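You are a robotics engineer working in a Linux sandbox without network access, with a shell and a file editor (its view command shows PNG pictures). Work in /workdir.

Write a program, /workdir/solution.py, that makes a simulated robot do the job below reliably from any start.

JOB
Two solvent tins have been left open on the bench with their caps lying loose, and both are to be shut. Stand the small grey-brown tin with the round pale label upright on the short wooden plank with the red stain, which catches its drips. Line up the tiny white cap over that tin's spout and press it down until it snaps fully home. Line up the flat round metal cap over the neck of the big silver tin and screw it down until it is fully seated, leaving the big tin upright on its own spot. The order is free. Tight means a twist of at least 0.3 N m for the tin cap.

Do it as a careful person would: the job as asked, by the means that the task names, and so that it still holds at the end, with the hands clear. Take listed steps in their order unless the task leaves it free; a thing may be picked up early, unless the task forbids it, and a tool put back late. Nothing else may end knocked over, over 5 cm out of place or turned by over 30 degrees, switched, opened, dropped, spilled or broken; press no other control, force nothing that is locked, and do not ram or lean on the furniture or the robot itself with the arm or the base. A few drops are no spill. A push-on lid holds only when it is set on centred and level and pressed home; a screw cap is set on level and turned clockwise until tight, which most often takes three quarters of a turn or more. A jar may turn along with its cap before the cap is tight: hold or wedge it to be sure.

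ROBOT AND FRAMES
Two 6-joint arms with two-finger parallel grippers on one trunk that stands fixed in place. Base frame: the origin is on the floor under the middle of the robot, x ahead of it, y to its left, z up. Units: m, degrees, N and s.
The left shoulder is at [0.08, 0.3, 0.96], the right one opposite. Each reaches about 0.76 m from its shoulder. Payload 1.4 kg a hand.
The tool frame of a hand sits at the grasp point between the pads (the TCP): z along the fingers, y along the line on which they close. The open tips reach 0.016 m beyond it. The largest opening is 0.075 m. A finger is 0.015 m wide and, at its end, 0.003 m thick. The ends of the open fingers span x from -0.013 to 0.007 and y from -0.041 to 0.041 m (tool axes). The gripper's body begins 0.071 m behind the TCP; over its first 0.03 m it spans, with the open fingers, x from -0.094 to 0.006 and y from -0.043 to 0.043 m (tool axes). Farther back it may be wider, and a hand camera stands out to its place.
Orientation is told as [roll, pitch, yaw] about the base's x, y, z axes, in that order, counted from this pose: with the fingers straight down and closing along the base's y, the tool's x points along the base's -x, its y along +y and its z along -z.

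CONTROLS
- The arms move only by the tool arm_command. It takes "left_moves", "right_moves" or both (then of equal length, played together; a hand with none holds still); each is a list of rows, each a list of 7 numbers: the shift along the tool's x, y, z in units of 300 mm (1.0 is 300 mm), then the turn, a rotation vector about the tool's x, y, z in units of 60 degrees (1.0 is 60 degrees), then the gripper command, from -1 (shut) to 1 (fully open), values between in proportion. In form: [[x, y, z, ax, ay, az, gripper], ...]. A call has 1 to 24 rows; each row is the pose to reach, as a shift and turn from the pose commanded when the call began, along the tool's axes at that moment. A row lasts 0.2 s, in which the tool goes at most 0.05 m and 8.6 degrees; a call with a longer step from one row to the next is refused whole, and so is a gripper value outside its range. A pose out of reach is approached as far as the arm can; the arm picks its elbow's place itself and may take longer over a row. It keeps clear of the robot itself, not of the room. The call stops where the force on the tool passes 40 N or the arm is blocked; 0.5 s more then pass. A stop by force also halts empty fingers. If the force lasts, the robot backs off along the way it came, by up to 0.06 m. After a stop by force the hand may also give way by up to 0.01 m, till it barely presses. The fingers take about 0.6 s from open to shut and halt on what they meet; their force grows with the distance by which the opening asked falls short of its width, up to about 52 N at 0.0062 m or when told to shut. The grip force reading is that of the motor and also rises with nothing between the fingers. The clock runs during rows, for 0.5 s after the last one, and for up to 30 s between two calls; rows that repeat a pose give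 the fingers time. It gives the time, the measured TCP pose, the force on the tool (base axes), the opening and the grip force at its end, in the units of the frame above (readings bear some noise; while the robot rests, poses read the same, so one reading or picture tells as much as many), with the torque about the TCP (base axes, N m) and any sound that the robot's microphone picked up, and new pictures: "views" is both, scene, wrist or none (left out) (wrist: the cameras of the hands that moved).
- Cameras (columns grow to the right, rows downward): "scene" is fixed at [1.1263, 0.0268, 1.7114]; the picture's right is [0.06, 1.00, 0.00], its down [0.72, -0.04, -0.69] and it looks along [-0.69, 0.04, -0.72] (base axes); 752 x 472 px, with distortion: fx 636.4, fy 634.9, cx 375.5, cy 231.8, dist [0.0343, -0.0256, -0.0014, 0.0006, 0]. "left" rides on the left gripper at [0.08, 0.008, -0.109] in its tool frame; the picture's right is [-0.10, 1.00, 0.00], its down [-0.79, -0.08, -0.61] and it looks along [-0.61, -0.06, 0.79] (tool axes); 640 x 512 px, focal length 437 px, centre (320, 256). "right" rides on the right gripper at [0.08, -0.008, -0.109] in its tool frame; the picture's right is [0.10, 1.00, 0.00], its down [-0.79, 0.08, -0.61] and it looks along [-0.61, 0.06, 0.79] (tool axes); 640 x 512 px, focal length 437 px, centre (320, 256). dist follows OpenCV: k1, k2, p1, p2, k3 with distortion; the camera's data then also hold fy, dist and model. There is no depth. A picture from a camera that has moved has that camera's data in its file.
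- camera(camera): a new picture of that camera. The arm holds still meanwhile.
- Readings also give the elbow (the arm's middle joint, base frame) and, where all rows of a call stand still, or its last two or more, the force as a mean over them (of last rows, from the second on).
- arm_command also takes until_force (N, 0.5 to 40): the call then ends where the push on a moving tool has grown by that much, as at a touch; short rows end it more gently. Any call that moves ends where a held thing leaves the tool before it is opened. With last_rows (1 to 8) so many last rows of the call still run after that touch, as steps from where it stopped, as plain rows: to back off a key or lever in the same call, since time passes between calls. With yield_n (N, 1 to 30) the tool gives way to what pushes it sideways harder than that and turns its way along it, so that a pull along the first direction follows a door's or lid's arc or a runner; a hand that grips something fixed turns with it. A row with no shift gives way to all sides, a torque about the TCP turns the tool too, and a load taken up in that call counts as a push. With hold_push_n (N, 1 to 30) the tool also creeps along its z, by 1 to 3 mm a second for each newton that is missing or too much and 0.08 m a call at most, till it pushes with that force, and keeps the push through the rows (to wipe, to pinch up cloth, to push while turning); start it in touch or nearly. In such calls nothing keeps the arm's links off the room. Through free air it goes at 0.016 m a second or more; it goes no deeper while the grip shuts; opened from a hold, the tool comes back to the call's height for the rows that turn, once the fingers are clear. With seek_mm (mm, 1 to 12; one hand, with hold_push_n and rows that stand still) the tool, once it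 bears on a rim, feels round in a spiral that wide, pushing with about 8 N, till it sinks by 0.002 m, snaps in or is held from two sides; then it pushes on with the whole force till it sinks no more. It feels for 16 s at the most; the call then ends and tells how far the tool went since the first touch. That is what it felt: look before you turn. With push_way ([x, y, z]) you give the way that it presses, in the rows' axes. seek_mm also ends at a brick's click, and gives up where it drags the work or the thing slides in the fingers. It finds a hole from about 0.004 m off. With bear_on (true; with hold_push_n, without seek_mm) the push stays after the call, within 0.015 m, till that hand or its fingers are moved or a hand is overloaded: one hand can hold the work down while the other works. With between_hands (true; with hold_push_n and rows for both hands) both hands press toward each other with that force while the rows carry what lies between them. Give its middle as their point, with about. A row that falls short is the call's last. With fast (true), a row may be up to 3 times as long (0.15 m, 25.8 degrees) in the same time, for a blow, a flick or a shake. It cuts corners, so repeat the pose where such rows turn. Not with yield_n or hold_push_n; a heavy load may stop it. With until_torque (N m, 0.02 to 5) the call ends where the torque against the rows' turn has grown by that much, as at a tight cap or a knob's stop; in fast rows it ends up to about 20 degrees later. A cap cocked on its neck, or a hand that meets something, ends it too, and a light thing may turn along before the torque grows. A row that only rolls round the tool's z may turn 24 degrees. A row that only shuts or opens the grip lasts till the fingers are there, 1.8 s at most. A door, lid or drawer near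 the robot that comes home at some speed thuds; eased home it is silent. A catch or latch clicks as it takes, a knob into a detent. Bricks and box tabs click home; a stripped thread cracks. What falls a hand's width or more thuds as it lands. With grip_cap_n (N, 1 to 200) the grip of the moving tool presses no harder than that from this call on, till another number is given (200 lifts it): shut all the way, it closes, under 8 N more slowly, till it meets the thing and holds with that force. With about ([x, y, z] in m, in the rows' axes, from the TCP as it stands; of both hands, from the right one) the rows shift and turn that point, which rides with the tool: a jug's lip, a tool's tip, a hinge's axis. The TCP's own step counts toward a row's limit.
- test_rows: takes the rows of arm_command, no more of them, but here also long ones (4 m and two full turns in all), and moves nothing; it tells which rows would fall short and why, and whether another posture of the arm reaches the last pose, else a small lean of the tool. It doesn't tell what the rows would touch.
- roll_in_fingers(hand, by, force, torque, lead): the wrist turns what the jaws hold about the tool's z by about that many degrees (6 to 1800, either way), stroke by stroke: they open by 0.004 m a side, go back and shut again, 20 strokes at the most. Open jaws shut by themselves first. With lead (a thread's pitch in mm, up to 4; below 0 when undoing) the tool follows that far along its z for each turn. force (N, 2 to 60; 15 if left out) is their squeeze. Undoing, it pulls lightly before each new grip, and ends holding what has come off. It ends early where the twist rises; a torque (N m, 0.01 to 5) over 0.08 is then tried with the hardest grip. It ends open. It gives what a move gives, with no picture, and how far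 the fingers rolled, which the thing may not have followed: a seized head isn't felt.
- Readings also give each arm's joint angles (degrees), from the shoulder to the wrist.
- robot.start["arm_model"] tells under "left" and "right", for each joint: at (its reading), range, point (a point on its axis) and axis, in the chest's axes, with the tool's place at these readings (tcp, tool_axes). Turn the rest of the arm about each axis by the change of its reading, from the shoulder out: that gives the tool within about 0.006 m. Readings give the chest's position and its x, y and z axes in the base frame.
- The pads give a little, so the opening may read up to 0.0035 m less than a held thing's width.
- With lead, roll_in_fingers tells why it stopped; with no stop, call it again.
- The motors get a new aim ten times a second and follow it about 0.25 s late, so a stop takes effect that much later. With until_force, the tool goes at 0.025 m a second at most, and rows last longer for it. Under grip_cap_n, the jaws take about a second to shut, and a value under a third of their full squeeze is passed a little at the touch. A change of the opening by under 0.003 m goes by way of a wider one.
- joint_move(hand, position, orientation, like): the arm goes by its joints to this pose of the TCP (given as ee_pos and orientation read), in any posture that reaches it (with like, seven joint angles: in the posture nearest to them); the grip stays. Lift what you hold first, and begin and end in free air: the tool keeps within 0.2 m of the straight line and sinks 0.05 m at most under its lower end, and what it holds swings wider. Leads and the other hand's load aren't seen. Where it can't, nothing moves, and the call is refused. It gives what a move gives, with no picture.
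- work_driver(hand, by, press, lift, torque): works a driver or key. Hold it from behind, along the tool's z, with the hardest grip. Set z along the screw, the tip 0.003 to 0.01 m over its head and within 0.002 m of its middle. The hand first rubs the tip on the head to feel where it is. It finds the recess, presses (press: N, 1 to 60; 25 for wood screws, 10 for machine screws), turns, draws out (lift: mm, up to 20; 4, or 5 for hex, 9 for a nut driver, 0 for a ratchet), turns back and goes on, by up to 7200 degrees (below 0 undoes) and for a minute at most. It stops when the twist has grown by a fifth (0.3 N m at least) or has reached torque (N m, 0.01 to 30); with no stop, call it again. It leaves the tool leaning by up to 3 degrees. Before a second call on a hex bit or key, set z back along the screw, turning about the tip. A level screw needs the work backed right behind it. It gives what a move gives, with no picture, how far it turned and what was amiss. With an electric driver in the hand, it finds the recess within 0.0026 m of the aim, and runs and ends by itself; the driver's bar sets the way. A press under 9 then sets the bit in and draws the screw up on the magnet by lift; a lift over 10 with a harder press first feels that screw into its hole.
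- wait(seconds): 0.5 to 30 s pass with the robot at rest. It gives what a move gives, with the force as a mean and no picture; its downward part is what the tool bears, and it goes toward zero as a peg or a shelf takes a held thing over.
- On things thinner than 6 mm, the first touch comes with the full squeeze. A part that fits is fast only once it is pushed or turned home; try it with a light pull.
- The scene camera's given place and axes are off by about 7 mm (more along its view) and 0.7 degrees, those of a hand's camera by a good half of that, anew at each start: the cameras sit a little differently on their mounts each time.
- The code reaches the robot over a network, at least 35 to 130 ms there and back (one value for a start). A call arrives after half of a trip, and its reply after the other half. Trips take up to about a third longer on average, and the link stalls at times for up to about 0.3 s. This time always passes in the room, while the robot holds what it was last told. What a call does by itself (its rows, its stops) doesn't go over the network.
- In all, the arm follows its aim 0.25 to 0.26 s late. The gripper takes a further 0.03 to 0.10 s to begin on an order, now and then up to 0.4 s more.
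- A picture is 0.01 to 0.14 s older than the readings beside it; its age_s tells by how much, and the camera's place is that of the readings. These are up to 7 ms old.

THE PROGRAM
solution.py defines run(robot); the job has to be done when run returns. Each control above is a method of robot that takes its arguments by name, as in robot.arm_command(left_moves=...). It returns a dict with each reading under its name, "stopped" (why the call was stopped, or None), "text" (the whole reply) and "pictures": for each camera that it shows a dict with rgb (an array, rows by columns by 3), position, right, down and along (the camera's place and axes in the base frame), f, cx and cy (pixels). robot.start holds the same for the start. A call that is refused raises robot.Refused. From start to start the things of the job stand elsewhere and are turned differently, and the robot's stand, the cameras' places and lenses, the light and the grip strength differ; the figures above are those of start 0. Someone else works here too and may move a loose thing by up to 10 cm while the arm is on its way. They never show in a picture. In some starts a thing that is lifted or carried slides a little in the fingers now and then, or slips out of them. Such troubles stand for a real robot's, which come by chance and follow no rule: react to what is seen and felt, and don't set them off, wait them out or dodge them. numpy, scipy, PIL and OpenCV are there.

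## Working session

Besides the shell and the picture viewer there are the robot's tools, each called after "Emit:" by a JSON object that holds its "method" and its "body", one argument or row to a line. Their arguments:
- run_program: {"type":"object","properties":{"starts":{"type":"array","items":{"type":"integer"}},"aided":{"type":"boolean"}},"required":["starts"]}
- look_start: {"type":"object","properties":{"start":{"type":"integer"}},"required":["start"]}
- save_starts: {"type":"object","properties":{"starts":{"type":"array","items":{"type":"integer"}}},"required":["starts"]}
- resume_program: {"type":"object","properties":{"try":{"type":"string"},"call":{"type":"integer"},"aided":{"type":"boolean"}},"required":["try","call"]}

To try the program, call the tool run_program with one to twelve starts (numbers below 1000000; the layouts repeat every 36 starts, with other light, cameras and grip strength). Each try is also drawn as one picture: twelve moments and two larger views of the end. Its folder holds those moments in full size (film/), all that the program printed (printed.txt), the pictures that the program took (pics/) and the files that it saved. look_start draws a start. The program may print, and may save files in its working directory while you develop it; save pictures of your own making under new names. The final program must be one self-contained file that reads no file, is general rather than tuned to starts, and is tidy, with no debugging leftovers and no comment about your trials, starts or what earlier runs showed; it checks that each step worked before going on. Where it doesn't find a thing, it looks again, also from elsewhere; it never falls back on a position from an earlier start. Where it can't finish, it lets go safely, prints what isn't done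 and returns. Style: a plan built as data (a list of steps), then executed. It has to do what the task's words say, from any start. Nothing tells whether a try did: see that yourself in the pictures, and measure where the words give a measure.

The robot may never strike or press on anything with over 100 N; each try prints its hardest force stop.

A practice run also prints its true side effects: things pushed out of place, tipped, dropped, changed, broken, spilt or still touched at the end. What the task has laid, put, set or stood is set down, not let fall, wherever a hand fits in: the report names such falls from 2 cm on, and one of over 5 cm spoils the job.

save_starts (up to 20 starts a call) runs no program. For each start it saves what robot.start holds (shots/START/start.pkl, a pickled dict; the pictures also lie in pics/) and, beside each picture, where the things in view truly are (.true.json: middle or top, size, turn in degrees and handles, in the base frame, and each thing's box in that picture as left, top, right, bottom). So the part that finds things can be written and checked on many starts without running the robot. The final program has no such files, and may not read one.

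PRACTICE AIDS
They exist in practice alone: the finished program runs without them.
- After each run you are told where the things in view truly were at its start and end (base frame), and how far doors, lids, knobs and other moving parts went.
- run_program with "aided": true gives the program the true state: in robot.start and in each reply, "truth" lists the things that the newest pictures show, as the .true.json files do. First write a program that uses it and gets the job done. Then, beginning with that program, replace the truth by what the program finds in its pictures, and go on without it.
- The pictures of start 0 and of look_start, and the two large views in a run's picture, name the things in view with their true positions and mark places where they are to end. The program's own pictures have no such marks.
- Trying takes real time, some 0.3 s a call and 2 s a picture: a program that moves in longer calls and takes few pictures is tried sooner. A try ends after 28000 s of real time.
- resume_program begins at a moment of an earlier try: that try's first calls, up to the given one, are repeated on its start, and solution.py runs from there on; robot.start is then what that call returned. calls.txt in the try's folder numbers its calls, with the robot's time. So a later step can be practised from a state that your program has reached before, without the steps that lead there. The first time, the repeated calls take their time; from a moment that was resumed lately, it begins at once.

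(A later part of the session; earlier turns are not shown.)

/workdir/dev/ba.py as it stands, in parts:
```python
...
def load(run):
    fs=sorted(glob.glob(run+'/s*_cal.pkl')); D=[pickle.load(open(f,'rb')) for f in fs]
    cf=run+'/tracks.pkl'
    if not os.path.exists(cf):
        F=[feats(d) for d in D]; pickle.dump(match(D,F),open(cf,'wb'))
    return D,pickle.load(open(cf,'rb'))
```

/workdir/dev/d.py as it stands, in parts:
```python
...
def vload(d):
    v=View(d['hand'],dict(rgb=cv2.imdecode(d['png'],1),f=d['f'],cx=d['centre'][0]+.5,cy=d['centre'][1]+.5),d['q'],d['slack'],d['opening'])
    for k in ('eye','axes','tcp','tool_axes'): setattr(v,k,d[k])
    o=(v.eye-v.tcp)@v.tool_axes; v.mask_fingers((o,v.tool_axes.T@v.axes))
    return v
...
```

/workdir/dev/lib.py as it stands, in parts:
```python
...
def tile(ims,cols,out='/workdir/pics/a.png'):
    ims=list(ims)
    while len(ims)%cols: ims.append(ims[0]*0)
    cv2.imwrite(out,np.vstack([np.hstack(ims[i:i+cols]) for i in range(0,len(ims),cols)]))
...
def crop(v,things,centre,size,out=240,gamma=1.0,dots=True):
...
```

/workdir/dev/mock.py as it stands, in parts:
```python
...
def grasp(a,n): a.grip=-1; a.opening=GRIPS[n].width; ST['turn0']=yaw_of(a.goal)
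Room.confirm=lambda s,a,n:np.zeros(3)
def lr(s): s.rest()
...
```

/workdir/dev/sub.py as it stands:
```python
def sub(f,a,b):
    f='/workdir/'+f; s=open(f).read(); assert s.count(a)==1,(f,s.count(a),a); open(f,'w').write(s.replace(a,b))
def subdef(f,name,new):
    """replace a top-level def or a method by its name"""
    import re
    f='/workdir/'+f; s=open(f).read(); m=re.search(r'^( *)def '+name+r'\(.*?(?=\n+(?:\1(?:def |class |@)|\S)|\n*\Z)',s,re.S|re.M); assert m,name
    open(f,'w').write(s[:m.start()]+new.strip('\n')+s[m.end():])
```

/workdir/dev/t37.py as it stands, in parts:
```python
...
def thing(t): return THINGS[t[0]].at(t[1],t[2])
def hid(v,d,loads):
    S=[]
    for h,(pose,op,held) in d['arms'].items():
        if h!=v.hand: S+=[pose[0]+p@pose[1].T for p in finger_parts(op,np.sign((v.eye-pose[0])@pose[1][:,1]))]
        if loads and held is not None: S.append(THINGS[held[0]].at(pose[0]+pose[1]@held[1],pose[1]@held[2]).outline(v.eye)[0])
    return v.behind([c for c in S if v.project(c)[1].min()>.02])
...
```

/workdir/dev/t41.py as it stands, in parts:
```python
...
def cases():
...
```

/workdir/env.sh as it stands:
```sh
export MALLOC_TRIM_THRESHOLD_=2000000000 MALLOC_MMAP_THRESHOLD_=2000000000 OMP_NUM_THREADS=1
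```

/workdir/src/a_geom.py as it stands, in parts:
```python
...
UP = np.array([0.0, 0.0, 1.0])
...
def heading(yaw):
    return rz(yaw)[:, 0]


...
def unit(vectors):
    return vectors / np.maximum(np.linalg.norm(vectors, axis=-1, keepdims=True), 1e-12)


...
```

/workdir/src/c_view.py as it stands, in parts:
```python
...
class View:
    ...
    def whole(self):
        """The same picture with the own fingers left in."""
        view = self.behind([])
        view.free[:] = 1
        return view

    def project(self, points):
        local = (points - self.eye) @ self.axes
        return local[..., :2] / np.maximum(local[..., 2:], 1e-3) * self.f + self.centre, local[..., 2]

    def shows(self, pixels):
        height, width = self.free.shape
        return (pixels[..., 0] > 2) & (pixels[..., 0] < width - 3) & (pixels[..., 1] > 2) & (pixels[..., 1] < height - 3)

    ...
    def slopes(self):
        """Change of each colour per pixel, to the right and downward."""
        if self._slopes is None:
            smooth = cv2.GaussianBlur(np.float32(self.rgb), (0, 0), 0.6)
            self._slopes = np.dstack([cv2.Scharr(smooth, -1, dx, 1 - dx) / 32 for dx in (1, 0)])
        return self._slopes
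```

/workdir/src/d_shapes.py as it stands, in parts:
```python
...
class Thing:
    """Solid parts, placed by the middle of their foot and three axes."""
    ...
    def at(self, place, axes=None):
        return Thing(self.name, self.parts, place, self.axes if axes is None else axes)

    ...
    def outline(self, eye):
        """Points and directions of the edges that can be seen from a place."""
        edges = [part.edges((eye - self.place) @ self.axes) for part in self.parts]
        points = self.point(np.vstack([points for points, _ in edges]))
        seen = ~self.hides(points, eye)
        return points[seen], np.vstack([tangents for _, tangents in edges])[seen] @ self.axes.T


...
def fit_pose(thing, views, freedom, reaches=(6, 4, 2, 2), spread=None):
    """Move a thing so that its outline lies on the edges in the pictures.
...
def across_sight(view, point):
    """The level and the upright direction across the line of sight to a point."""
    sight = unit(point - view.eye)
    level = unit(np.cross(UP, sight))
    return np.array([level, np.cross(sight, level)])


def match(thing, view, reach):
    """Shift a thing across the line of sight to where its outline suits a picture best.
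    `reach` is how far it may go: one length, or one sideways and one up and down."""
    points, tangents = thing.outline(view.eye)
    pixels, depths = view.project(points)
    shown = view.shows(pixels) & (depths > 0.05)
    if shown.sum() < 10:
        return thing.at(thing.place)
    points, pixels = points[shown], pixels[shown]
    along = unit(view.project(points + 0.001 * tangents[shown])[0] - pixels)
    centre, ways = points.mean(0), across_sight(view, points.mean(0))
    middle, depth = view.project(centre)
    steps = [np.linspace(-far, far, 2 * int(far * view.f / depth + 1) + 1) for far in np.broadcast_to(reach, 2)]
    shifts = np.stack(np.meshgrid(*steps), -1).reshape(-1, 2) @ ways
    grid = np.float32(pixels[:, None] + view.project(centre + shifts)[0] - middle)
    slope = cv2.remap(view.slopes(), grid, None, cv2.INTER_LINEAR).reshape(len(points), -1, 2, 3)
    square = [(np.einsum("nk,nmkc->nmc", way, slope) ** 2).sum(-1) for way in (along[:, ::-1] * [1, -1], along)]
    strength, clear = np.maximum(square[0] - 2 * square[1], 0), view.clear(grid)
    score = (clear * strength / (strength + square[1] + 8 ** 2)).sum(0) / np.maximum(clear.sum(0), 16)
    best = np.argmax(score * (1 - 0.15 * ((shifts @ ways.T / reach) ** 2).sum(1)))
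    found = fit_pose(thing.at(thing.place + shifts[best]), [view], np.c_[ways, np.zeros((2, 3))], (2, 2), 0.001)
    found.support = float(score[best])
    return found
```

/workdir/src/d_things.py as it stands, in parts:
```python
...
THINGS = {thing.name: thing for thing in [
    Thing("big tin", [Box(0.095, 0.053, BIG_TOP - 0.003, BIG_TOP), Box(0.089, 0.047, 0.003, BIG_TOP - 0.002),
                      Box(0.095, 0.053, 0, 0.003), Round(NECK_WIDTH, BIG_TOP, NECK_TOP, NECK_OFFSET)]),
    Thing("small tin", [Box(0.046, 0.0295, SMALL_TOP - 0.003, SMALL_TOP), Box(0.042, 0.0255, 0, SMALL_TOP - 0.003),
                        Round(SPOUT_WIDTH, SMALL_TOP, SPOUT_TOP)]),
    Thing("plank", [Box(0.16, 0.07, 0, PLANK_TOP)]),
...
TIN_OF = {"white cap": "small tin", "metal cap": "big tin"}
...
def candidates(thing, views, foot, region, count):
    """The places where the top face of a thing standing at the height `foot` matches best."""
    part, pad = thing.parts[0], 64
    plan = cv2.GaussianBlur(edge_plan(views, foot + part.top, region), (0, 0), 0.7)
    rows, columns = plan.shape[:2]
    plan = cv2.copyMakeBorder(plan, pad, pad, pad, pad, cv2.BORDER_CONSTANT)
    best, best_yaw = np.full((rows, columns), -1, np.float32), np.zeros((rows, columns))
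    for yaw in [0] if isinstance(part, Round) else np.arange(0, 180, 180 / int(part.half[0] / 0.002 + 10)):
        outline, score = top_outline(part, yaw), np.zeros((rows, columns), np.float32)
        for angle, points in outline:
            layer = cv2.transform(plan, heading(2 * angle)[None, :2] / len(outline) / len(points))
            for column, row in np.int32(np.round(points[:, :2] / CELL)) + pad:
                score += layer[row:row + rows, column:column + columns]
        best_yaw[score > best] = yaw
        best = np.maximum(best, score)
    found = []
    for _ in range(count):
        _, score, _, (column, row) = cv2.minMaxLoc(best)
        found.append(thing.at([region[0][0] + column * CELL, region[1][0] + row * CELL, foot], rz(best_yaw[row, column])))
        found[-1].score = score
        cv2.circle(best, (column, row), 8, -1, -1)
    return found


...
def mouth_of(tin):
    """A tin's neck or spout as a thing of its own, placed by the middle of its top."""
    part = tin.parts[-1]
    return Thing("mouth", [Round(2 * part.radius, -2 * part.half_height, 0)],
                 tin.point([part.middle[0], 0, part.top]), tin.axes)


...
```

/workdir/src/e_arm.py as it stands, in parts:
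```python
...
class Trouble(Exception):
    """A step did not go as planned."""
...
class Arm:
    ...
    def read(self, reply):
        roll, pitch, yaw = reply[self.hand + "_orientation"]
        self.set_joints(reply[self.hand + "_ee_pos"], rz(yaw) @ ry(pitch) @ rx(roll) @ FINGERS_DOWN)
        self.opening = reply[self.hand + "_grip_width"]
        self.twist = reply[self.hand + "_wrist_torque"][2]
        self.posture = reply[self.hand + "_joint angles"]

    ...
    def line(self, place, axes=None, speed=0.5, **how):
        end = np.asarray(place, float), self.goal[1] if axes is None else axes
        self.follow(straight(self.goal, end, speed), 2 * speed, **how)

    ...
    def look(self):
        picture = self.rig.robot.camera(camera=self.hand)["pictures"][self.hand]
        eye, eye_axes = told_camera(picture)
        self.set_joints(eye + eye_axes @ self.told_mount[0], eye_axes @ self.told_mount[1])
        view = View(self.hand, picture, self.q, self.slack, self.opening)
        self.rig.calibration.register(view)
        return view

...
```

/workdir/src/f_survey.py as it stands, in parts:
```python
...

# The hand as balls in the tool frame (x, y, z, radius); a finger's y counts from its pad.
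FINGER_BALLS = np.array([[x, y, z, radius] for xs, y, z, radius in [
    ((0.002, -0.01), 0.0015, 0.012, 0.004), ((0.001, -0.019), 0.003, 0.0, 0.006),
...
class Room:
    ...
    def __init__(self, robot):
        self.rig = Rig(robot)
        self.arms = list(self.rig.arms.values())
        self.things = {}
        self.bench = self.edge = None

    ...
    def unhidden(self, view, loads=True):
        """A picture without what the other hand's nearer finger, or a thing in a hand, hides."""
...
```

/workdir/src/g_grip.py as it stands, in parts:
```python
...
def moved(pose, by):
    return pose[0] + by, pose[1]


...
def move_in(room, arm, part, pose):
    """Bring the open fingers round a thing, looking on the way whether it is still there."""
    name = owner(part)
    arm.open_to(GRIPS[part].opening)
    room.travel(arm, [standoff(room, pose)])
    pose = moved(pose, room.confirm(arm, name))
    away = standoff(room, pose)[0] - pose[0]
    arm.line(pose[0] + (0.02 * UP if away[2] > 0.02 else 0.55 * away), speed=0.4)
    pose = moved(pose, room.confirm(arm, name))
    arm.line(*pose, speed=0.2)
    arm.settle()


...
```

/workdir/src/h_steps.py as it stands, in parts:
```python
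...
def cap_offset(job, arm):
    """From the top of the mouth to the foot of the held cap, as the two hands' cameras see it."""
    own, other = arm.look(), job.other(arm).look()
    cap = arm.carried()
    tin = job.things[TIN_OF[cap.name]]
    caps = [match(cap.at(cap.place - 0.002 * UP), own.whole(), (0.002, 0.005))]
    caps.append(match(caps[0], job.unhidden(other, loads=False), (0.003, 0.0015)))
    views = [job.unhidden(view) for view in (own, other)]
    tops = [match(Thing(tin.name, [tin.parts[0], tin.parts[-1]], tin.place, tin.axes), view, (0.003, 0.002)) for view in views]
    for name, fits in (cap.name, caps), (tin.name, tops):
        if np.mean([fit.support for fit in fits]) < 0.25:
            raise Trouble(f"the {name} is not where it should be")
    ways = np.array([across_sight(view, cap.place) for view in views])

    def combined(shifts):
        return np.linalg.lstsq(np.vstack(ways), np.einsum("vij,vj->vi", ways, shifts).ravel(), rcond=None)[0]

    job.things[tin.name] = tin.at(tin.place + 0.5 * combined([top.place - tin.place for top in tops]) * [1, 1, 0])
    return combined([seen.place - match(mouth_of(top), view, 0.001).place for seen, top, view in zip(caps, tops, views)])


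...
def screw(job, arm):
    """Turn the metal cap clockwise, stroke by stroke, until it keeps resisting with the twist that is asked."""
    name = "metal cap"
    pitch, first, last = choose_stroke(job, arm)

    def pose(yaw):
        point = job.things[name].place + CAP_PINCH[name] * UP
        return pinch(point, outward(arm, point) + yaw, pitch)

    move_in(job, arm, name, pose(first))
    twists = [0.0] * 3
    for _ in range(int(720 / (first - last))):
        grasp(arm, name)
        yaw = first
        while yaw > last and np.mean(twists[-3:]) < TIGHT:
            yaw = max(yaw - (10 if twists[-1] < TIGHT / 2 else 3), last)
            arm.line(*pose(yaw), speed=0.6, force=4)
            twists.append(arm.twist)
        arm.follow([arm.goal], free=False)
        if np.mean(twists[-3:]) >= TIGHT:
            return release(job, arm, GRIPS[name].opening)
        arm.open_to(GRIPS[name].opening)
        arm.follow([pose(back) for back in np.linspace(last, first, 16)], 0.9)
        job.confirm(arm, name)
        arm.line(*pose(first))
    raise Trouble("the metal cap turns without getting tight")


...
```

```bash
cd /workdir && . env.sh && cat > /tmp/ed.py <<'EOF'
exec(open('/workdir/dev/sub.py').read())
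subdef('src/d_shapes.py','match','''
def match(thing, view, reach):
    """Shift a thing across the line of sight, sideways and up or down by up to the two lengths in `reach`,
    to where its outline suits a picture best. Its support is that of the edge direction that is borne out least."""
    points, tangents = thing.outline(view.eye)
    pixels, depths = view.project(points)
    shown = view.shows(pixels) & (depths > 0.05)
    if shown.sum() < 10:
        return thing.at(thing.place)
    points, tangents, pixels = points[shown], tangents[shown], pixels[shown]
    along = unit(view.project(points + 0.001 * tangents)[0] - pixels)
    centre, ways = points.mean(0), across_sight(view, points.mean(0))
    middle, depth = view.project(centre)
    steps = [np.linspace(-far, far, 2 * int(far * view.f / depth + 1) + 1) for far in reach]
    shifts = np.stack(np.meshgrid(*steps), -1).reshape(-1, 2) @ ways
    grid = np.float32(pixels[:, None] + view.project(centre + shifts)[0] - middle)
    slope = cv2.remap(view.slopes(), grid, None, cv2.INTER_LINEAR).reshape(len(points), -1, 2, 3)
    square = [(np.einsum("nk,nmkc->nmc", way, slope) ** 2).sum(-1) for way in (along[:, ::-1] * [1, -1], along)]
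    strength, clear = np.maximum(square[0] - 2 * square[1], 0), view.clear(grid)
    edge = clear * strength / (strength + square[1] + 8 ** 2)
    score = edge.sum(0) / np.maximum(clear.sum(0), 16)
    best = np.argmax(score * (1 - 0.15 * ((shifts @ ways.T / reach) ** 2).sum(1)))
    found = fit_pose(thing.at(thing.place + shifts[best]), [view], np.c_[ways, np.zeros((2, 3))], (2, 2), 0.001)
    groups = [clear[:, best] & (np.abs(tangents @ thing.axes).argmax(1) == axis) for axis in range(3)]
    found.support = float(min([score[best]] + [edge[group, best].mean() for group in groups if group.sum() >= 8]))
    return found
''')
sub('src/h_steps.py','match(mouth_of(top), view, 0.001)','match(mouth_of(top), view, (0.001, 0.001))')
EOF
python3 /tmp/ed.py; cat > dev/t42.py <<'EOF'
__name__='x'
exec(open('/workdir/dev/t41.py').read())
R=defaultdict(lambda:([],[])); rng=np.random.default_rng(0)
for key,f,d,name in cases():
    if 'on tin' in key: name=key[:-7]
    v=hid(vload(d),d,1); t=thing(d['things'][name]); R[key][0].append(match(t,v,(.004,.003)).support)
    for j in range(4): R[key][1].append(match(t.at(t.place+heading(rng.uniform(0,360))*rng.uniform(.025,.09)),v,(.004,.003)).support)
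for k,(a,b) in R.items(): print(f'{k:22s}',len(a),np.percentile(a,[0,10,50]),np.percentile(b,[50,75,90,97]))
D=pickle.load(open('/tmp/capviews.pkl','rb'))
for (run,name,h),L in sorted(D.items(),key=lambda x:x[0][1]):
    R=[]
    for d,e in zip([d for d in L if d['hand']==h],[d for d in L if d['hand']!=h]):
        v,o=vload(d),vload(e); pose,op,held=d['arms'][h]; cap=THINGS[name].at(pose[0]+pose[1]@held[1],pose[1]@held[2]); tin=thing(d['things'][TIN_OF[name]])
        c0=match(cap.at(cap.place-.002*UP),v.whole(),(.002,.005)); c1=match(c0,hid(o,e,0),(.003,.0015)); V=[hid(v,d,1),hid(o,e,1)]
        tops=[match(Thing(tin.name,[tin.parts[0],tin.parts[-1]],tin.place,tin.axes),x,(.003,.002)) for x in V]
        R.append([c0.support,c1.support,*[t.support for t in tops],*[across_sight(x,cap.place)[0]@(match(mouth_of(t),x,(.001,.001)).place-mouth_of(tin).place)*1000 for t,x in zip(tops,V)]])
    print(run[9:],name[0],np.min(R,0)[:4],np.std(R,0)[4:],end=' ; ')
EOF
python3 dev/t42.py
```

```text
white cap              30 [0.38 0.55 0.69] [0.01 0.07 0.18 0.35]
small tin under own    15 [0.2  0.23 0.29] [0.09 0.18 0.24 0.28]
small tin helper       15 [0.25 0.26 0.33] [0.14 0.21 0.24 0.27]
small tin              32 [0.03 0.1  0.2 ] [0.09 0.14 0.2  0.3 ]
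plank                  15 [0.51 0.54 0.61] [0.1  0.14 0.27 0.41]
big tin                52 [0.28 0.31 0.42] [0.1  0.17 0.23 0.28]
metal cap              28 [0.33 0.43 0.65] [0.01 0.1  0.17 0.28]
big tin helper         11 [0.3  0.31 0.41] [0.11 0.15 0.19 0.23]
big tin under own      11 [0.27 0.28 0.32] [0.13 0.16 0.24 0.28]
metal cap on tin       71 [0.15 0.23 0.36] [0.15 0.25 0.35 0.41]
0 m [0.2  0.5  0.27 0.17] [0.07 0.03] ; 12 m [0.45 0.6  0.35 0.46] [0.02 0.08] ; 3 m [0.38 0.6  0.15 0.04] [0.41 0.38] ; 31 m [0.31 0.66 0.14 0.38] [0.18 0.11] ; 301 m [0.26 0.41 0.17 0.31] [0.34 0.11] ; 303 m [0.21 0.35 0.32 0.34] [0.2 0.3] ; 304 m [0.3  0.5  0.13 0.21] [0.11 0.31] ; 307 m [0.35 0.58 0.31 0.11] [0.13 0.4 ] ; 308 m [0.47 0.4  0.42 0.44] [0.   0.03] ; 309 m [0.25 0.32 0.31 0.28] [0.3  0.25] ; 319 m [0.37 0.63 0.29 0.15] [0.42 0.44] ; 0 w [0.44 0.49 0.21 0.28] [0.06 0.59] ; 12 w [0.39 0.74 0.27 0.28] [0.04 0.17] ; 3 w [0.15 0.58 0.18 0.28] [0.1  0.11] ; 31 w [0.25 0.43 0.27 0.25] [0.24 0.11] ; 301 w [0.32 0.43 0.25 0.26] [0.06 0.07] ; 302 w [0.43 0.33 0.27 0.23] [0.12 0.08] ; 303 w [0.41 0.55 0.27 0.33] [0.29 0.23] ; 304 w [0.41 0.35 0.3  0.18] [0.11 0.05] ; 305 w [0.37 0.42 0.17 0.22] [0.03 0.07] ; 307 w [0.2  0.41 0.25 0.32] [0.03 0.03] ; 308 w [0.35 0.41 0.32 0.22] [0.15 0.23] ; 309 w [0.36 0.56 0.27 0.4 ] [0.02 0.02] ; 310 w [0.29 0.43 0.22 0.34] [0.09 0.08] ; 319 w [0.4  0.35 0.29 0.34] [0.09 0.09] ; 333 w [0.13 0.25 0.12 0.21] [0.16 0.07] ; 
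```

```bash
cd /workdir && . env.sh && cat > dev/t43.py <<'EOF'
__name__='x'
exec(open('/workdir/dev/t41.py').read())
ims=[];n={}
for key,f,d,name in cases():
    if not key.startswith('small') or n.get(key,0)>=6: continue
    n[key]=n.get(key,0)+1
    if n[key]%3: continue
    v=hid(vload(d),d,1); t=thing(d['things'][name]); m=match(t,v,(.004,.003))
    ims.append(np.vstack([crop(v,[m],t.place+[0,0,z],.075,310,.8) if crop(v,[m],t.place+[0,0,z],.075,310) is not None else np.zeros((310,310,3),np.uint8) for z in (.1,.025)]))
tile(ims,6)
EOF
python3 dev/t43.py
```

```text
(no output)
```

View /workdir/pics/a.png

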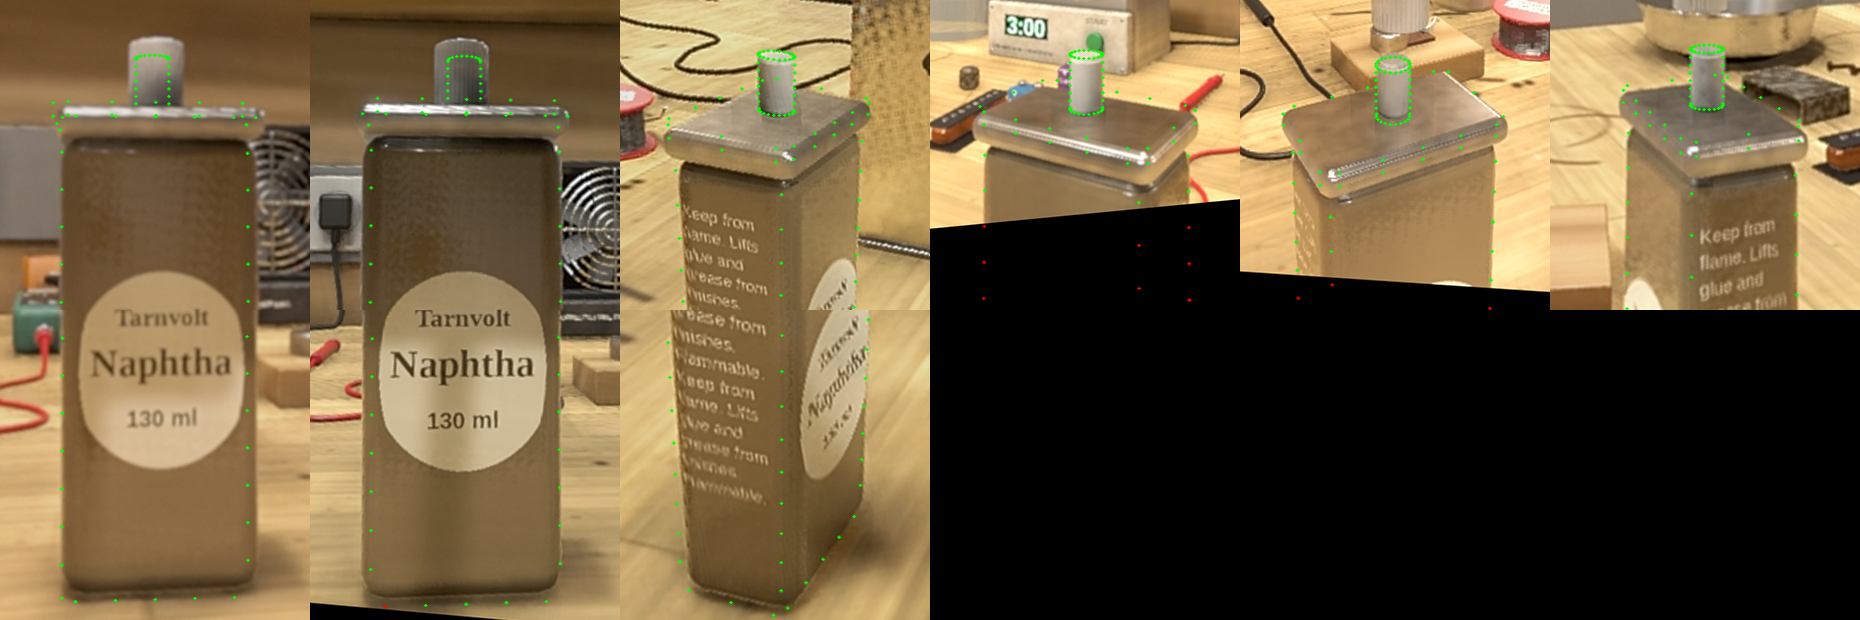

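```bash
cd /workdir && . env.sh && cat > /tmp/ed.py <<'EOF'
exec(open('/workdir/dev/sub.py').read())
sub('src/d_shapes.py','''    groups = [clear[:, best] & (np.abs(tangents @ thing.axes).argmax(1) == axis) for axis in range(3)]
    found.support = float(min([score[best]] + [edge[group, best].mean() for group in groups if group.sum() >= 8]))
''','''    found.support = float(score[best])
''')
sub('src/d_shapes.py','''    edge = clear * strength / (strength + square[1] + 8 ** 2)
    score = edge.sum(0) / np.maximum(clear.sum(0), 16)
''','''    score = (clear * strength / (strength + square[1] + 8 ** 2)).sum(0) / np.maximum(clear.sum(0), 16)
''')
sub('src/d_shapes.py',' best. Its support is that of the edge direction that is borne out least."""',' best."""')
subdef('src/f_survey.py','confirm','''
    def confirm(self, arm, name, strict=True):
        """Look whether a thing is still in its place, and take over its sideways shift.
        A doubt about a place is raised once: if the thing is then found there again, it is there."""
        view, thing = self.unhidden(arm.look()), self.things[name]
        seen = match(thing, view, (0.004, 0.0025))
        if seen.support < (LEAST_SUPPORT[name] if strict else 0.2):
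            if all(np.linalg.norm(thing.place - place) > 0.005 for place in self.doubted):
                self.doubted.append(thing.place)
                raise Trouble(f"the {name} is not where it was seen")
        level = across_sight(view, thing.place)[0]
        shift = level * (level @ (seen.place - thing.place))
        self.things[name] = thing.at(thing.place + shift)
        return shift
''')
sub('src/f_survey.py','''        self.things = {}
''','''        self.things, self.doubted = {}, []
''')
sub('src/f_survey.py','''
# The hand as balls''','''LEAST_SUPPORT = {"white cap": 0.5, "metal cap": 0.45, "plank": 0.5, "big tin": 0.42, "small tin": 0.33}  # in one picture

# The hand as balls''')
sub('src/g_grip.py','''    pose = moved(pose, room.confirm(arm, name))
    away =''','''    pose = moved(pose, room.confirm(arm, name, room.things[name].place[2] < room.bench + 0.05))
    away =''')
sub('src/g_grip.py','''    pose = moved(pose, room.confirm(arm, name))
    arm.line(*pose''','''    pose = moved(pose, room.confirm(arm, name, strict=False))
    arm.line(*pose''')
sub('src/h_steps.py','job.confirm(arm, name)\n','job.confirm(arm, name, strict=False)\n')
sub('dev/mock.py','lambda s,a,n:np.zeros(3)','lambda s,a,n,strict=1:np.zeros(3)')
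EOF
python3 /tmp/ed.py; python3 dev/mock.py "[9,31,12]" "[0]" && ./mk.sh
```

```text
9 +0.00  l:wc y-15 p61 w0.24/0 l:st y0 p65 h0.07 w0.30/24 SLIDE[-3.  0.]-78 r:nn y16 p70 r:mc y-4 p64 w0.24/0 l:bt y-68 p85 h0.12 st45/-15 r:mc y59 p80 SLIDE[3. 0.]-90 r:mc y17 p65 |m3 7s  
31 +0.00  r:wc y32 p64 w0.21/24 l:st y0 p70 h0.09 w0.24/0 r:mc y8 p39 SLIDE[-6.  4.]-78 r:nn y7 p65 r:mc y-5 p55 w0.24/0 l:bt y-68 p85 h0.13 st45/-10 r:mc y55 p70 SLIDE[ 6. -4.]-90 r:mc y12 p65 |m5 11s  
12 +0.00  r:wc y6 p49 w0.21/0 l:st y0 p50 h0.07 w0.24/0 SLIDE[0. 0.]-78 r:nn y4 p45 r:mc y-13 p46 w0.21/0 l:bt y-78 p85 h0.13 st45/-15 r:mc y46 p50 SLIDE[0. 0.]-90 r:mc y4 p45 |m5 6s  
```

Emit:
{"method": "run_program", "body": {
  "starts": [333,341,356,367,372,388,395,403,417,424,438,445],
  "aided": true
}}

```text
start 333: the program ran to its end; ended at 611 s after 367 calls; force stops 0; side effects: none; picture: runs/029_start333/film.png
truly, at the start (base frame, m): naphtha tin middle [0.67, 0.08, 0.962], turned -90.0 degrees; finish test plank middle [0.747, 0.302, 0.91], turned -121.0 degrees; thinner tin middle [0.69, -0.12, 0.993], turned -90.0 degrees; spout cap middle [0.62, 0.15, 0.908], turned -90.0 degrees; tin cap middle [0.63, -0.02, 0.906], turned -90.0 degrees
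truly, at the end (base frame, m): naphtha tin middle [0.747, 0.303, 0.982], turned -88.0 degrees; finish test plank middle [0.747, 0.302, 0.91], turned -121.0 degrees; thinner tin middle [0.692, -0.122, 0.993], turned -90.0 degrees; tin cap middle [0.692, -0.147, 1.083], turned -5.0 degrees; spout cap middle [0.747, 0.303, 1.04], turned -94.0 degrees
truly, parts that move: cleaner start button slides from 0 (shut) to 3 (open) mm: -0 at the start, -0 to -0 on the way, -0 at the end; heat dial turns from 0 (shut) to 240 (open) degrees: 0 at the start, 0 to 0 on the way, 0 at the end

start 341: the program ran to its end; ended at 618 s after 350 calls; force stops 0; side effects: none; picture: runs/029_start341/film.png
truly, at the start (base frame, m): naphtha tin middle [0.62, 0.03, 0.962], turned -90.0 degrees; finish test plank middle [0.698, 0.298, 0.91], turned -96.0 degrees; thinner tin middle [0.64, -0.17, 0.993], turned -90.0 degrees; spout cap middle [0.57, 0.1, 0.908], turned -90.0 degrees; tin cap middle [0.58, -0.07, 0.906], turned -90.0 degrees; nine volt battery middle [0.81, 0.185, 0.924], turned -90.0 degrees; grimy bridge cover middle [0.825, 0.35, 0.908], turned -78.0 degrees; spare pickup middle [0.83, 0.25, 0.908], turned -82.0 degrees; solder spool middle [0.82, -0.18, 0.917], turned -150.0 degrees
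truly, at the end (base frame, m): naphtha tin middle [0.701, 0.296, 0.982], turned -91.0 degrees; finish test plank middle [0.698, 0.298, 0.91], turned -96.0 degrees; thinner tin middle [0.642, -0.172, 0.993], turned -90.0 degrees; tin cap middle [0.642, -0.197, 1.083], turned 0.0 degrees; spout cap middle [0.701, 0.296, 1.04], turned -99.0 degrees
truly, parts that move: cleaner start button slides from 0 (shut) to 3 (open) mm: -0 at the start, -0 to -0 on the way, -0 at the end; ultrasonic cleaner lid turns from 0 (shut) to 98 (open) degrees: -0 at the start, -0 to -0 on the way, -0 at the end; heat dial turns from 0 (shut) to 240 (open) degrees: 0 at the start, 0 to 0 on the way, 0 at the end

start 356: the program ran to its end; ended at 610 s after 365 calls; force stops 0; side effects: none; picture: runs/029_start356/film.png
truly, at the start (base frame, m): naphtha tin middle [0.62, 0.03, 0.962], turned -90.0 degrees; finish test plank middle [0.675, 0.34, 0.91], turned 169.0 degrees; thinner tin middle [0.64, -0.17, 0.993], turned -90.0 degrees; spout cap middle [0.57, 0.1, 0.908], turned -90.0 degrees; tin cap middle [0.58, -0.07, 0.906], turned -90.0 degrees; nine volt battery middle [0.81, 0.185, 0.924], turned -90.0 degrees; grimy bridge cover middle [0.825, 0.35, 0.908], turned -78.0 degrees; spare pickup middle [0.83, 0.25, 0.908], turned -82.0 degrees; solder spool middle [0.82, -0.18, 0.917], turned -150.0 degrees
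truly, at the end (base frame, m): naphtha tin middle [0.678, 0.339, 0.982], turned -87.0 degrees; finish test plank middle [0.675, 0.34, 0.91], turned 168.0 degrees; thinner tin middle [0.64, -0.167, 0.993], turned -89.0 degrees; tin cap middle [0.641, -0.192, 1.083], turned -18.0 degrees; spout cap middle [0.678, 0.339, 1.04], turned -92.0 degrees
truly, parts that move: cleaner start button slides from 0 (shut) to 3 (open) mm: -0 at the start, -0 to -0 on the way, -0 at the end; ultrasonic cleaner lid turns from 0 (shut) to 98 (open) degrees: -0 at the start, -0 to -0 on the way, -0 at the end; heat dial turns from 0 (shut) to 240 (open) degrees: 0 at the start, 0 to 0 on the way, 0 at the end; meter dial turns from 0 (shut) to 100 (open) degrees: 0 at the start, 0 to 0 on the way, 0 at the end

start 367: the program ran to its end; ended at 627 s after 380 calls; force stops 0; side effects: none; picture: runs/029_start367/film.png
truly, at the start (base frame, m): naphtha tin middle [0.62, 0.08, 0.962], turned -90.0 degrees; finish test plank middle [0.589, 0.405, 0.91], turned 15.0 degrees; thinner tin middle [0.64, -0.12, 0.993], turned -90.0 degrees; spout cap middle [0.57, 0.15, 0.908], turned -90.0 degrees; tin cap middle [0.58, -0.02, 0.906], turned -90.0 degrees; nine volt battery middle [0.81, 0.235, 0.924], turned -90.0 degrees; spare pickup middle [0.83, 0.3, 0.908], turned -82.0 degrees; grimy bridge cover middle [0.825, 0.4, 0.908], turned -78.0 degrees
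truly, at the end (base frame, m): naphtha tin middle [0.59, 0.406, 0.982], turned -77.0 degrees; finish test plank middle [0.589, 0.405, 0.91], turned 15.0 degrees; thinner tin middle [0.637, -0.117, 0.993], turned -90.0 degrees; spout cap middle [0.59, 0.406, 1.04], turned -84.0 degrees; tin cap middle [0.637, -0.142, 1.083], turned -11.0 degrees
truly, parts that move: cleaner start button slides from 0 (shut) to 3 (open) mm: -0 at the start, -0 to -0 on the way, -0 at the end; heat dial turns from 0 (shut) to 240 (open) degrees: 0 at the start, 0 to 0 on the way, 0 at the end; meter dial turns from 0 (shut) to 100 (open) degrees: 0 at the start, 0 to 0 on the way, 0 at the end

start 372: the program ran to its end; ended at 634 s after 393 calls; force stops 0; side effects: none; picture: runs/029_start372/film.png
truly, at the start (base frame, m): naphtha tin middle [0.52, -0.07, 0.962], turned -90.0 degrees; finish test plank middle [0.553, 0.228, 0.91], turned -61.0 degrees; thinner tin middle [0.54, -0.27, 0.993], turned -90.0 degrees; tin cap middle [0.48, -0.17, 0.906], turned -90.0 degrees; spout cap middle [0.47, 0.0, 0.908], turned -90.0 degrees; solder spool middle [0.72, -0.28, 0.917], turned -150.0 degrees; grimy bridge cover middle [0.725, 0.25, 0.908], turned -78.0 degrees; wiring block middle [0.73, -0.185, 0.916], turned -90.0 degrees
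truly, at the end (base frame, m): naphtha tin middle [0.554, 0.228, 0.982], turned -97.0 degrees; finish test plank middle [0.553, 0.228, 0.91], turned -61.0 degrees; thinner tin middle [0.538, -0.273, 0.993], turned -89.0 degrees; tin cap middle [0.538, -0.298, 1.083], turned 10.0 degrees; spout cap middle [0.554, 0.228, 1.04], turned -112.0 degrees
truly, parts that move: cleaner start button slides from 0 (shut) to 3 (open) mm: -0 at the start, -0 to -0 on the way, -0 at the end; ultrasonic cleaner lid turns from 0 (shut) to 98 (open) degrees: -0 at the start, -0 to -0 on the way, -0 at the end; heat dial turns from 0 (shut) to 240 (open) degrees: 0 at the start, 0 to 0 on the way, 0 at the end; meter dial turns from 0 (shut) to 100 (open) degrees: 0 at the start, 0 to 0 on the way, 0 at the end

start 388: the program ran to its end; ended at 755 s after 447 calls; force stops 0; side effects: none; picture: runs/029_start388/film.png
truly, at the start (base frame, m): naphtha tin middle [0.62, 0.03, 0.962], turned -90.0 degrees; finish test plank middle [0.597, 0.222, 0.91], turned 171.0 degrees; thinner tin middle [0.64, -0.17, 0.993], turned -90.0 degrees; spout cap middle [0.57, 0.1, 0.908], turned -90.0 degrees; tin cap middle [0.58, -0.07, 0.906], turned -90.0 degrees; nine volt battery middle [0.81, 0.185, 0.924], turned -90.0 degrees; grimy bridge cover middle [0.825, 0.35, 0.908], turned -78.0 degrees; spare pickup middle [0.83, 0.25, 0.908], turned -82.0 degrees; solder spool middle [0.82, -0.18, 0.917], turned -150.0 degrees
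truly, at the end (base frame, m): naphtha tin middle [0.602, 0.222, 0.982], turned -98.0 degrees; finish test plank middle [0.597, 0.222, 0.91], turned 171.0 degrees; thinner tin middle [0.635, -0.173, 0.993], turned -90.0 degrees; spout cap middle [0.602, 0.222, 1.04], turned -103.0 degrees; tin cap middle [0.635, -0.198, 1.083], turned -19.0 degrees
truly, parts that move: heat dial turns from 0 (shut) to 240 (open) degrees: 0 at the start, 0 to 0 on the way, 0 at the end; meter dial turns from 0 (shut) to 100 (open) degrees: 0 at the start, 0 to 0 on the way, 0 at the end
Trouble with 'bring the big tin within reach of both hands': the big tin is not where it was seen.
Trouble with 'bring the big tin within reach of both hands': the big tin is not where it was seen.

start 395: the program ran to its end; ended at 561 s after 343 calls; force stops 0; side effects: none; picture: runs/029_start395/film.png
truly, at the start (base frame, m): naphtha tin middle [0.57, -0.02, 0.962], turned -90.0 degrees; finish test plank middle [0.508, 0.262, 0.91], turned -45.0 degrees; thinner tin middle [0.59, -0.22, 0.993], turned -90.0 degrees; tin cap middle [0.53, -0.12, 0.906], turned -90.0 degrees; spout cap middle [0.52, 0.05, 0.908], turned -90.0 degrees; parts dish middle [0.8, 0.45, 0.921], turned -90.0 degrees
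truly, at the end (base frame, m): naphtha tin middle [0.511, 0.262, 0.982], turned -95.0 degrees; finish test plank middle [0.508, 0.262, 0.91], turned -45.0 degrees; thinner tin middle [0.585, -0.218, 0.993], turned -90.0 degrees; spout cap middle [0.511, 0.262, 1.04], turned -74.0 degrees; tin cap middle [0.585, -0.243, 1.083], turned -18.0 degrees
truly, parts that move: cleaner start button slides from 0 (shut) to 3 (open) mm: -0 at the start, -0 to -0 on the way, -0 at the end; heat dial turns from 0 (shut) to 240 (open) degrees: 0 at the start, 0 to 0 on the way, 0 at the end; meter dial turns from 0 (shut) to 100 (open) degrees: 0 at the start, 0 to 0 on the way, 0 at the end

start 403: the program ran to its end; ended at 574 s after 353 calls; force stops 0; side effects: none; picture: runs/029_start403/film.png
truly, at the start (base frame, m): naphtha tin middle [0.62, 0.08, 0.962], turned -90.0 degrees; finish test plank middle [0.589, 0.405, 0.91], turned 15.0 degrees; thinner tin middle [0.64, -0.12, 0.993], turned -90.0 degrees; tin cap middle [0.58, -0.02, 0.906], turned -90.0 degrees; nine volt battery middle [0.81, 0.235, 0.924], turned -90.0 degrees; spare pickup middle [0.83, 0.3, 0.908], turned -82.0 degrees; grimy bridge cover middle [0.825, 0.4, 0.908], turned -78.0 degrees
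truly, at the end (base frame, m): naphtha tin middle [0.596, 0.407, 0.982], turned -78.0 degrees; finish test plank middle [0.589, 0.405, 0.91], turned 15.0 degrees; thinner tin middle [0.641, -0.118, 0.993], turned -90.0 degrees; spout cap middle [0.596, 0.407, 1.04], turned -84.0 degrees; tin cap middle [0.641, -0.143, 1.083], turned -22.0 degrees
truly, parts that move: cleaner start button slides from 0 (shut) to 3 (open) mm: -0 at the start, -0 to -0 on the way, -0 at the end; heat dial turns from 0 (shut) to 240 (open) degrees: 0 at the start, 0 to 0 on the way, 0 at the end; meter dial turns from 0 (shut) to 100 (open) degrees: 0 at the start, 0 to 0 on the way, 0 at the end

start 417: the program ran to its end; ended at 734 s after 448 calls; force stops 0; side effects: none; picture: runs/029_start417/film.png
truly, at the start (base frame, m): naphtha tin middle [0.57, -0.02, 0.962], turned -90.0 degrees; finish test plank middle [0.584, 0.213, 0.91], turned -19.0 degrees; thinner tin middle [0.59, -0.22, 0.993], turned -90.0 degrees; tin cap middle [0.53, -0.12, 0.906], turned -90.0 degrees; spout cap middle [0.52, 0.05, 0.908], turned -90.0 degrees; grimy bridge cover middle [0.775, 0.3, 0.908], turned -78.0 degrees; solder spool middle [0.77, -0.23, 0.917], turned -150.0 degrees; spare pickup middle [0.78, 0.2, 0.908], turned -82.0 degrees; nine volt battery middle [0.76, 0.135, 0.924], turned -90.0 degrees; wiring block middle [0.78, -0.135, 0.916], turned -90.0 degrees; parts dish middle [0.8, 0.45, 0.921], turned -90.0 degrees
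truly, at the end (base frame, m): naphtha tin middle [0.585, 0.211, 0.982], turned -100.0 degrees; finish test plank middle [0.584, 0.213, 0.91], turned -19.0 degrees; thinner tin middle [0.584, -0.218, 0.993], turned -90.0 degrees; tin cap middle [0.584, -0.243, 1.083], turned -2.0 degrees; spout cap middle [0.585, 0.211, 1.04], turned -79.0 degrees
truly, parts that move: cleaner start button slides from 0 (shut) to 3 (open) mm: -0 at the start, -0 to -0 on the way, -0 at the end; heat dial turns from 0 (shut) to 240 (open) degrees: 0 at the start, 0 to 0 on the way, 0 at the end; meter dial turns from 0 (shut) to 100 (open) degrees: 0 at the start, 0 to 0 on the way, 0 at the end

start 424: the program ran to its end; ended at 651 s after 395 calls; force stops 0; side effects: none; picture: runs/029_start424/film.png
truly, at the start (base frame, m): naphtha tin middle [0.62, 0.03, 0.962], turned -90.0 degrees; finish test plank middle [0.597, 0.222, 0.91], turned 171.0 degrees; thinner tin middle [0.64, -0.17, 0.993], turned -90.0 degrees; spout cap middle [0.57, 0.1, 0.908], turned -90.0 degrees; nine volt battery middle [0.81, 0.185, 0.924], turned -90.0 degrees; grimy bridge cover middle [0.825, 0.35, 0.908], turned -78.0 degrees; spare pickup middle [0.83, 0.25, 0.908], turned -82.0 degrees; solder spool middle [0.82, -0.18, 0.917], turned -150.0 degrees
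truly, at the end (base frame, m): naphtha tin middle [0.599, 0.222, 0.982], turned -98.0 degrees; finish test plank middle [0.597, 0.222, 0.91], turned 171.0 degrees; thinner tin middle [0.639, -0.175, 0.993], turned -92.0 degrees; spout cap middle [0.599, 0.222, 1.04], turned -110.0 degrees; tin cap middle [0.638, -0.2, 1.083], turned -32.0 degrees
truly, parts that move: cleaner start button slides from 0 (shut) to 3 (open) mm: -0 at the start, -0 to -0 on the way, -0 at the end; heat dial turns from 0 (shut) to 240 (open) degrees: 0 at the start, 0 to 0 on the way, 0 at the end

start 438: the program ran to its end; ended at 624 s after 365 calls; force stops 0; side effects: none; picture: runs/029_start438/film.png
truly, at the start (base frame, m): naphtha tin middle [0.62, 0.03, 0.962], turned -90.0 degrees; finish test plank middle [0.689, 0.244, 0.91], turned 132.0 degrees; thinner tin middle [0.64, -0.17, 0.993], turned -90.0 degrees; spout cap middle [0.57, 0.1, 0.908], turned -90.0 degrees; tin cap middle [0.58, -0.07, 0.906], turned -90.0 degrees; nine volt battery middle [0.81, 0.185, 0.924], turned -90.0 degrees; grimy bridge cover middle [0.825, 0.35, 0.908], turned -78.0 degrees; spare pickup middle [0.83, 0.25, 0.908], turned -82.0 degrees; solder spool middle [0.82, -0.18, 0.917], turned -150.0 degrees
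truly, at the end (base frame, m): naphtha tin middle [0.692, 0.246, 0.982], turned -94.0 degrees; finish test plank middle [0.689, 0.244, 0.91], turned 132.0 degrees; thinner tin middle [0.637, -0.171, 0.993], turned -91.0 degrees; tin cap middle [0.637, -0.196, 1.083], turned 0.0 degrees; spout cap middle [0.692, 0.246, 1.04], turned -99.0 degrees
truly, parts that move: cleaner start button slides from 0 (shut) to 3 (open) mm: -0 at the start, -0 to -0 on the way, -0 at the end; heat dial turns from 0 (shut) to 240 (open) degrees: 0 at the start, 0 to 0 on the way, 0 at the end

start 445: the program ran to its end; ended at 493 s after 294 calls; force stops 0; side effects: none; picture: runs/029_start445/film.png
truly, at the start (base frame, m): naphtha tin middle [0.57, 0.08, 0.962], turned -90.0 degrees; finish test plank middle [0.548, 0.291, 0.91], turned -157.0 degrees; thinner tin middle [0.59, -0.12, 0.993], turned -90.0 degrees; spout cap middle [0.52, 0.15, 0.908], turned -90.0 degrees; tin cap middle [0.53, -0.02, 0.906], turned -90.0 degrees; nine volt battery middle [0.76, 0.235, 0.924], turned -90.0 degrees; spare pickup middle [0.78, 0.3, 0.908], turned -82.0 degrees; grimy bridge cover middle [0.775, 0.4, 0.908], turned -78.0 degrees; iron cord middle [0.805, -0.329, 0.906]; solder spool middle [0.77, -0.13, 0.917], turned -150.0 degrees; red probe lead middle [0.803, 0.145, 0.903]
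truly, at the end (base frame, m): naphtha tin middle [0.559, 0.292, 0.982], turned -91.0 degrees; finish test plank middle [0.548, 0.291, 0.91], turned -157.0 degrees; thinner tin middle [0.589, -0.12, 0.993], turned -91.0 degrees; spout cap middle [0.559, 0.292, 1.04], turned -97.0 degrees; tin cap middle [0.589, -0.145, 1.083], turned -2.0 degrees
truly, parts that move: cleaner start button slides from 0 (shut) to 3 (open) mm: -0 at the start, -0 to -0 on the way, -0 at the end; heat dial turns from 0 (shut) to 240 (open) degrees: 0 at the start, 0 to 0 on the way, 0 at the end; meter dial turns from 0 (shut) to 100 (open) degrees: 0 at the start, 0 to 0 on the way, 0 at the end
```

```bash
cd /workdir && . env.sh && cat > dev/summ.py <<'EOF'
import sys,re,glob
for run in sorted(glob.glob(f'/workdir/runs/{sys.argv[1]}_*')):
    L=open(run+'/log.txt').read().split('\n'); out=[]; step=None; S={}
    for l in L:
        if 'STEP' in l: step=l.split('STEP ')[1]; S.setdefault(step,[]).append([])
        elif step: S[step][-1].append(l)
    for step,tries in S.items():
        for t in tries:
            T='\n'.join(t); k=step.split()[0]
            if k in('press','set'):
                o=re.findall(r'OFFSET',T); pl=len(re.findall(r'~ . F 0.0',T))
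                sn=re.search(r'heard: snap\n.*press (\d+)',T)
                out.append(f"{k}:{len(o)}o/{pl-(2 if k=='press' else 2)}pl"+(f"/snap{sn[1]}" if sn else ''))
            if k=='stand':
                m=re.search(r'plank \[.*\n.*~ . F 0.0 .* dp \[ *(\S+) +(\S+) +([-\d.]+)',T); out.append('stand:'+(f'{m[1]},{m[3]}' if m else '?'))
            if k=='screw':
                x=re.findall(r'F 4 yaw (\S+) .* T (\S+) w',T); y=[float(a) for a,b in x]; out.append(f"screw:{len(re.findall('grasp metal',T))}x T{' '.join(b.lstrip('0') for a,b in x[-7:])} max-free {sorted([float(b) for a,b in x[:-10]])[-1:] }")
            if k in('bring','lay','leave'): out.append(k)
            if 'Trouble' in T: out.append('!')
    print(run.split('start')[-1],' '.join(out))
EOF
python3 dev/summ.py 029; grep -B3 Trouble runs/029_start388/log.txt | cut -c1-140; grep -A14 "STEP stand" runs/029_start445/log.txt | cut -c1-220
```

```text
333 press:2o/1pl/snap13 stand:2.2,5. bring set:8o/2pl screw:5x T.06 .27 .38 .4 .43 .56 .59 max-free [0.11] leave
341 press:4o/1pl/snap13 stand:0.1,5.3 bring set:3o/1pl screw:5x T.1 .16 .39 .48 .49 .49 .62 max-free [0.13] leave
356 press:4o/1pl/snap13 stand:4.9,16.4 bring set:7o/2pl screw:5x T.26 .31 .33 .42 .4 .59 .6 max-free [0.12] leave
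367 press:2o/1pl/snap13 stand:-0.4,4.6 bring set:12o/4pl screw:5x T.15 .34 .43 .5 .48 .54 .6 max-free [0.13] leave
372 press:6o/1pl/snap9 stand:0.8,3.1 bring bring set:3o/1pl screw:5x T.07 .11 .25 .5 .52 .53 .66 max-free [0.17] leave
388 press:5o/1pl/snap13 stand:3.2,3.7 bring ! bring bring ! bring set:5o/1pl screw:5x T.08 .09 .23 .46 .49 .56 .6 max-free [0.14] leave
395 press:2o/1pl/snap13 stand:1.2,4.1 bring set:4o/1pl screw:5x T.04 .28 .36 .4 .49 .55 .64 max-free [0.17] leave
403 press:5o/1pl/snap9 stand:0.9,9.6 bring set:3o/1pl screw:5x T.35 .4 .46 .39 .45 .61 .61 max-free [0.14] leave
417 press:2o/1pl/snap13 stand:4.7,8.4 set:7o/3pl set:7o/3pl bring bring screw:4x T.12 .06 .33 .34 .46 .53 .58 max-free [0.15] leave
424 press:5o/1pl/snap13 stand:1.,3.9 bring bring set:5o/1pl screw:5x T.11 .11 .21 .51 .49 .55 .63 max-free [0.19] leave
438 press:4o/2pl/snap13 stand:1.5,4.1 bring set:6o/3pl screw:5x T.1 .21 .42 .27 .51 .48 .59 max-free [0.13] leave
445 press:5o/1pl/snap13 stand:5.3,5.6 set:5o/1pl screw:4x T.23 .39 .27 .5 .52 .52 .64 max-free [0.14]
138[242] SLIDE to [ 634. -159.  899.] -79
138[242] move_in right neck [ 627. -200. 1091.] yaw 12 pitch 55 margin 25
141[250]     match r 141 big tin [-0.7 -1.2] s0.42
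Trouble with 'bring the big tin within reach of both hands': the big tin is not where it was seen.
--
195[340] SLIDE to [ 637. -163.  899.] -68
195[340] move_in right neck [ 635. -189. 1091.] yaw 13 pitch 55 margin 20
198[348]     match r 198 big tin [ 0.4 -1. ] s0.41
Trouble with 'bring the big tin within reach of both hands': the big tin is not where it was seen.
94[161] STEP stand the small tin on the plank
94[161] move_in left small tin [576.  79. 974.] yaw -1 pitch 45 margin 38
97[170]     match l 97 small tin [-1.2 -0.5] s0.42
99[172]     match l 99 small tin [2.  1.1] s0.42
101[177]   grasp small tin 0.046 dp [-0.1 -0.5 -0.1]
106[194]   watch right [ 556.  195. 1025.] yaw 77 pitch 72
107[194]     match r 107 plank [ 0.4 -0.3] s0.69
112[200]     ~ l F 0.0 yaw -1 dp [5.3 0.6 5.6] dR [-0.1 -1.4  0.2] T -0.06 w 0.0457 f [2.6, 0.1, 4.7]
112[200]   release left
114[204]     ~ l F 0.0 yaw -1 dp [4.8 0.7 9.4] dR [ 0.1 -1.7 -0. ] T 0.02 w 0.075 f [8.0, 0.4, 2.4]
137[243] FOUND bench 0.8989 edge 0.448 big tin [ 597. -121.  898.] -90 s0.54; small tin [565. 291. 919.] 87 s0.45; plank [554. 290. 899.] 23 s0.59; metal cap [536. -21. 899.] 0 s0.71; white cap [ 565.  291. 1031.] 0 s0.6
137[243] STEP set the metal cap on the big tin's neck
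137[243] move_in right metal cap [530. -23. 916.] yaw 20 pitch 52 margin 67
140[252]     match r 140 metal cap [ 0.5 -0.7] s0.87
142[254]     match r 142 metal cap [-0.8  0.1] s0.72
```

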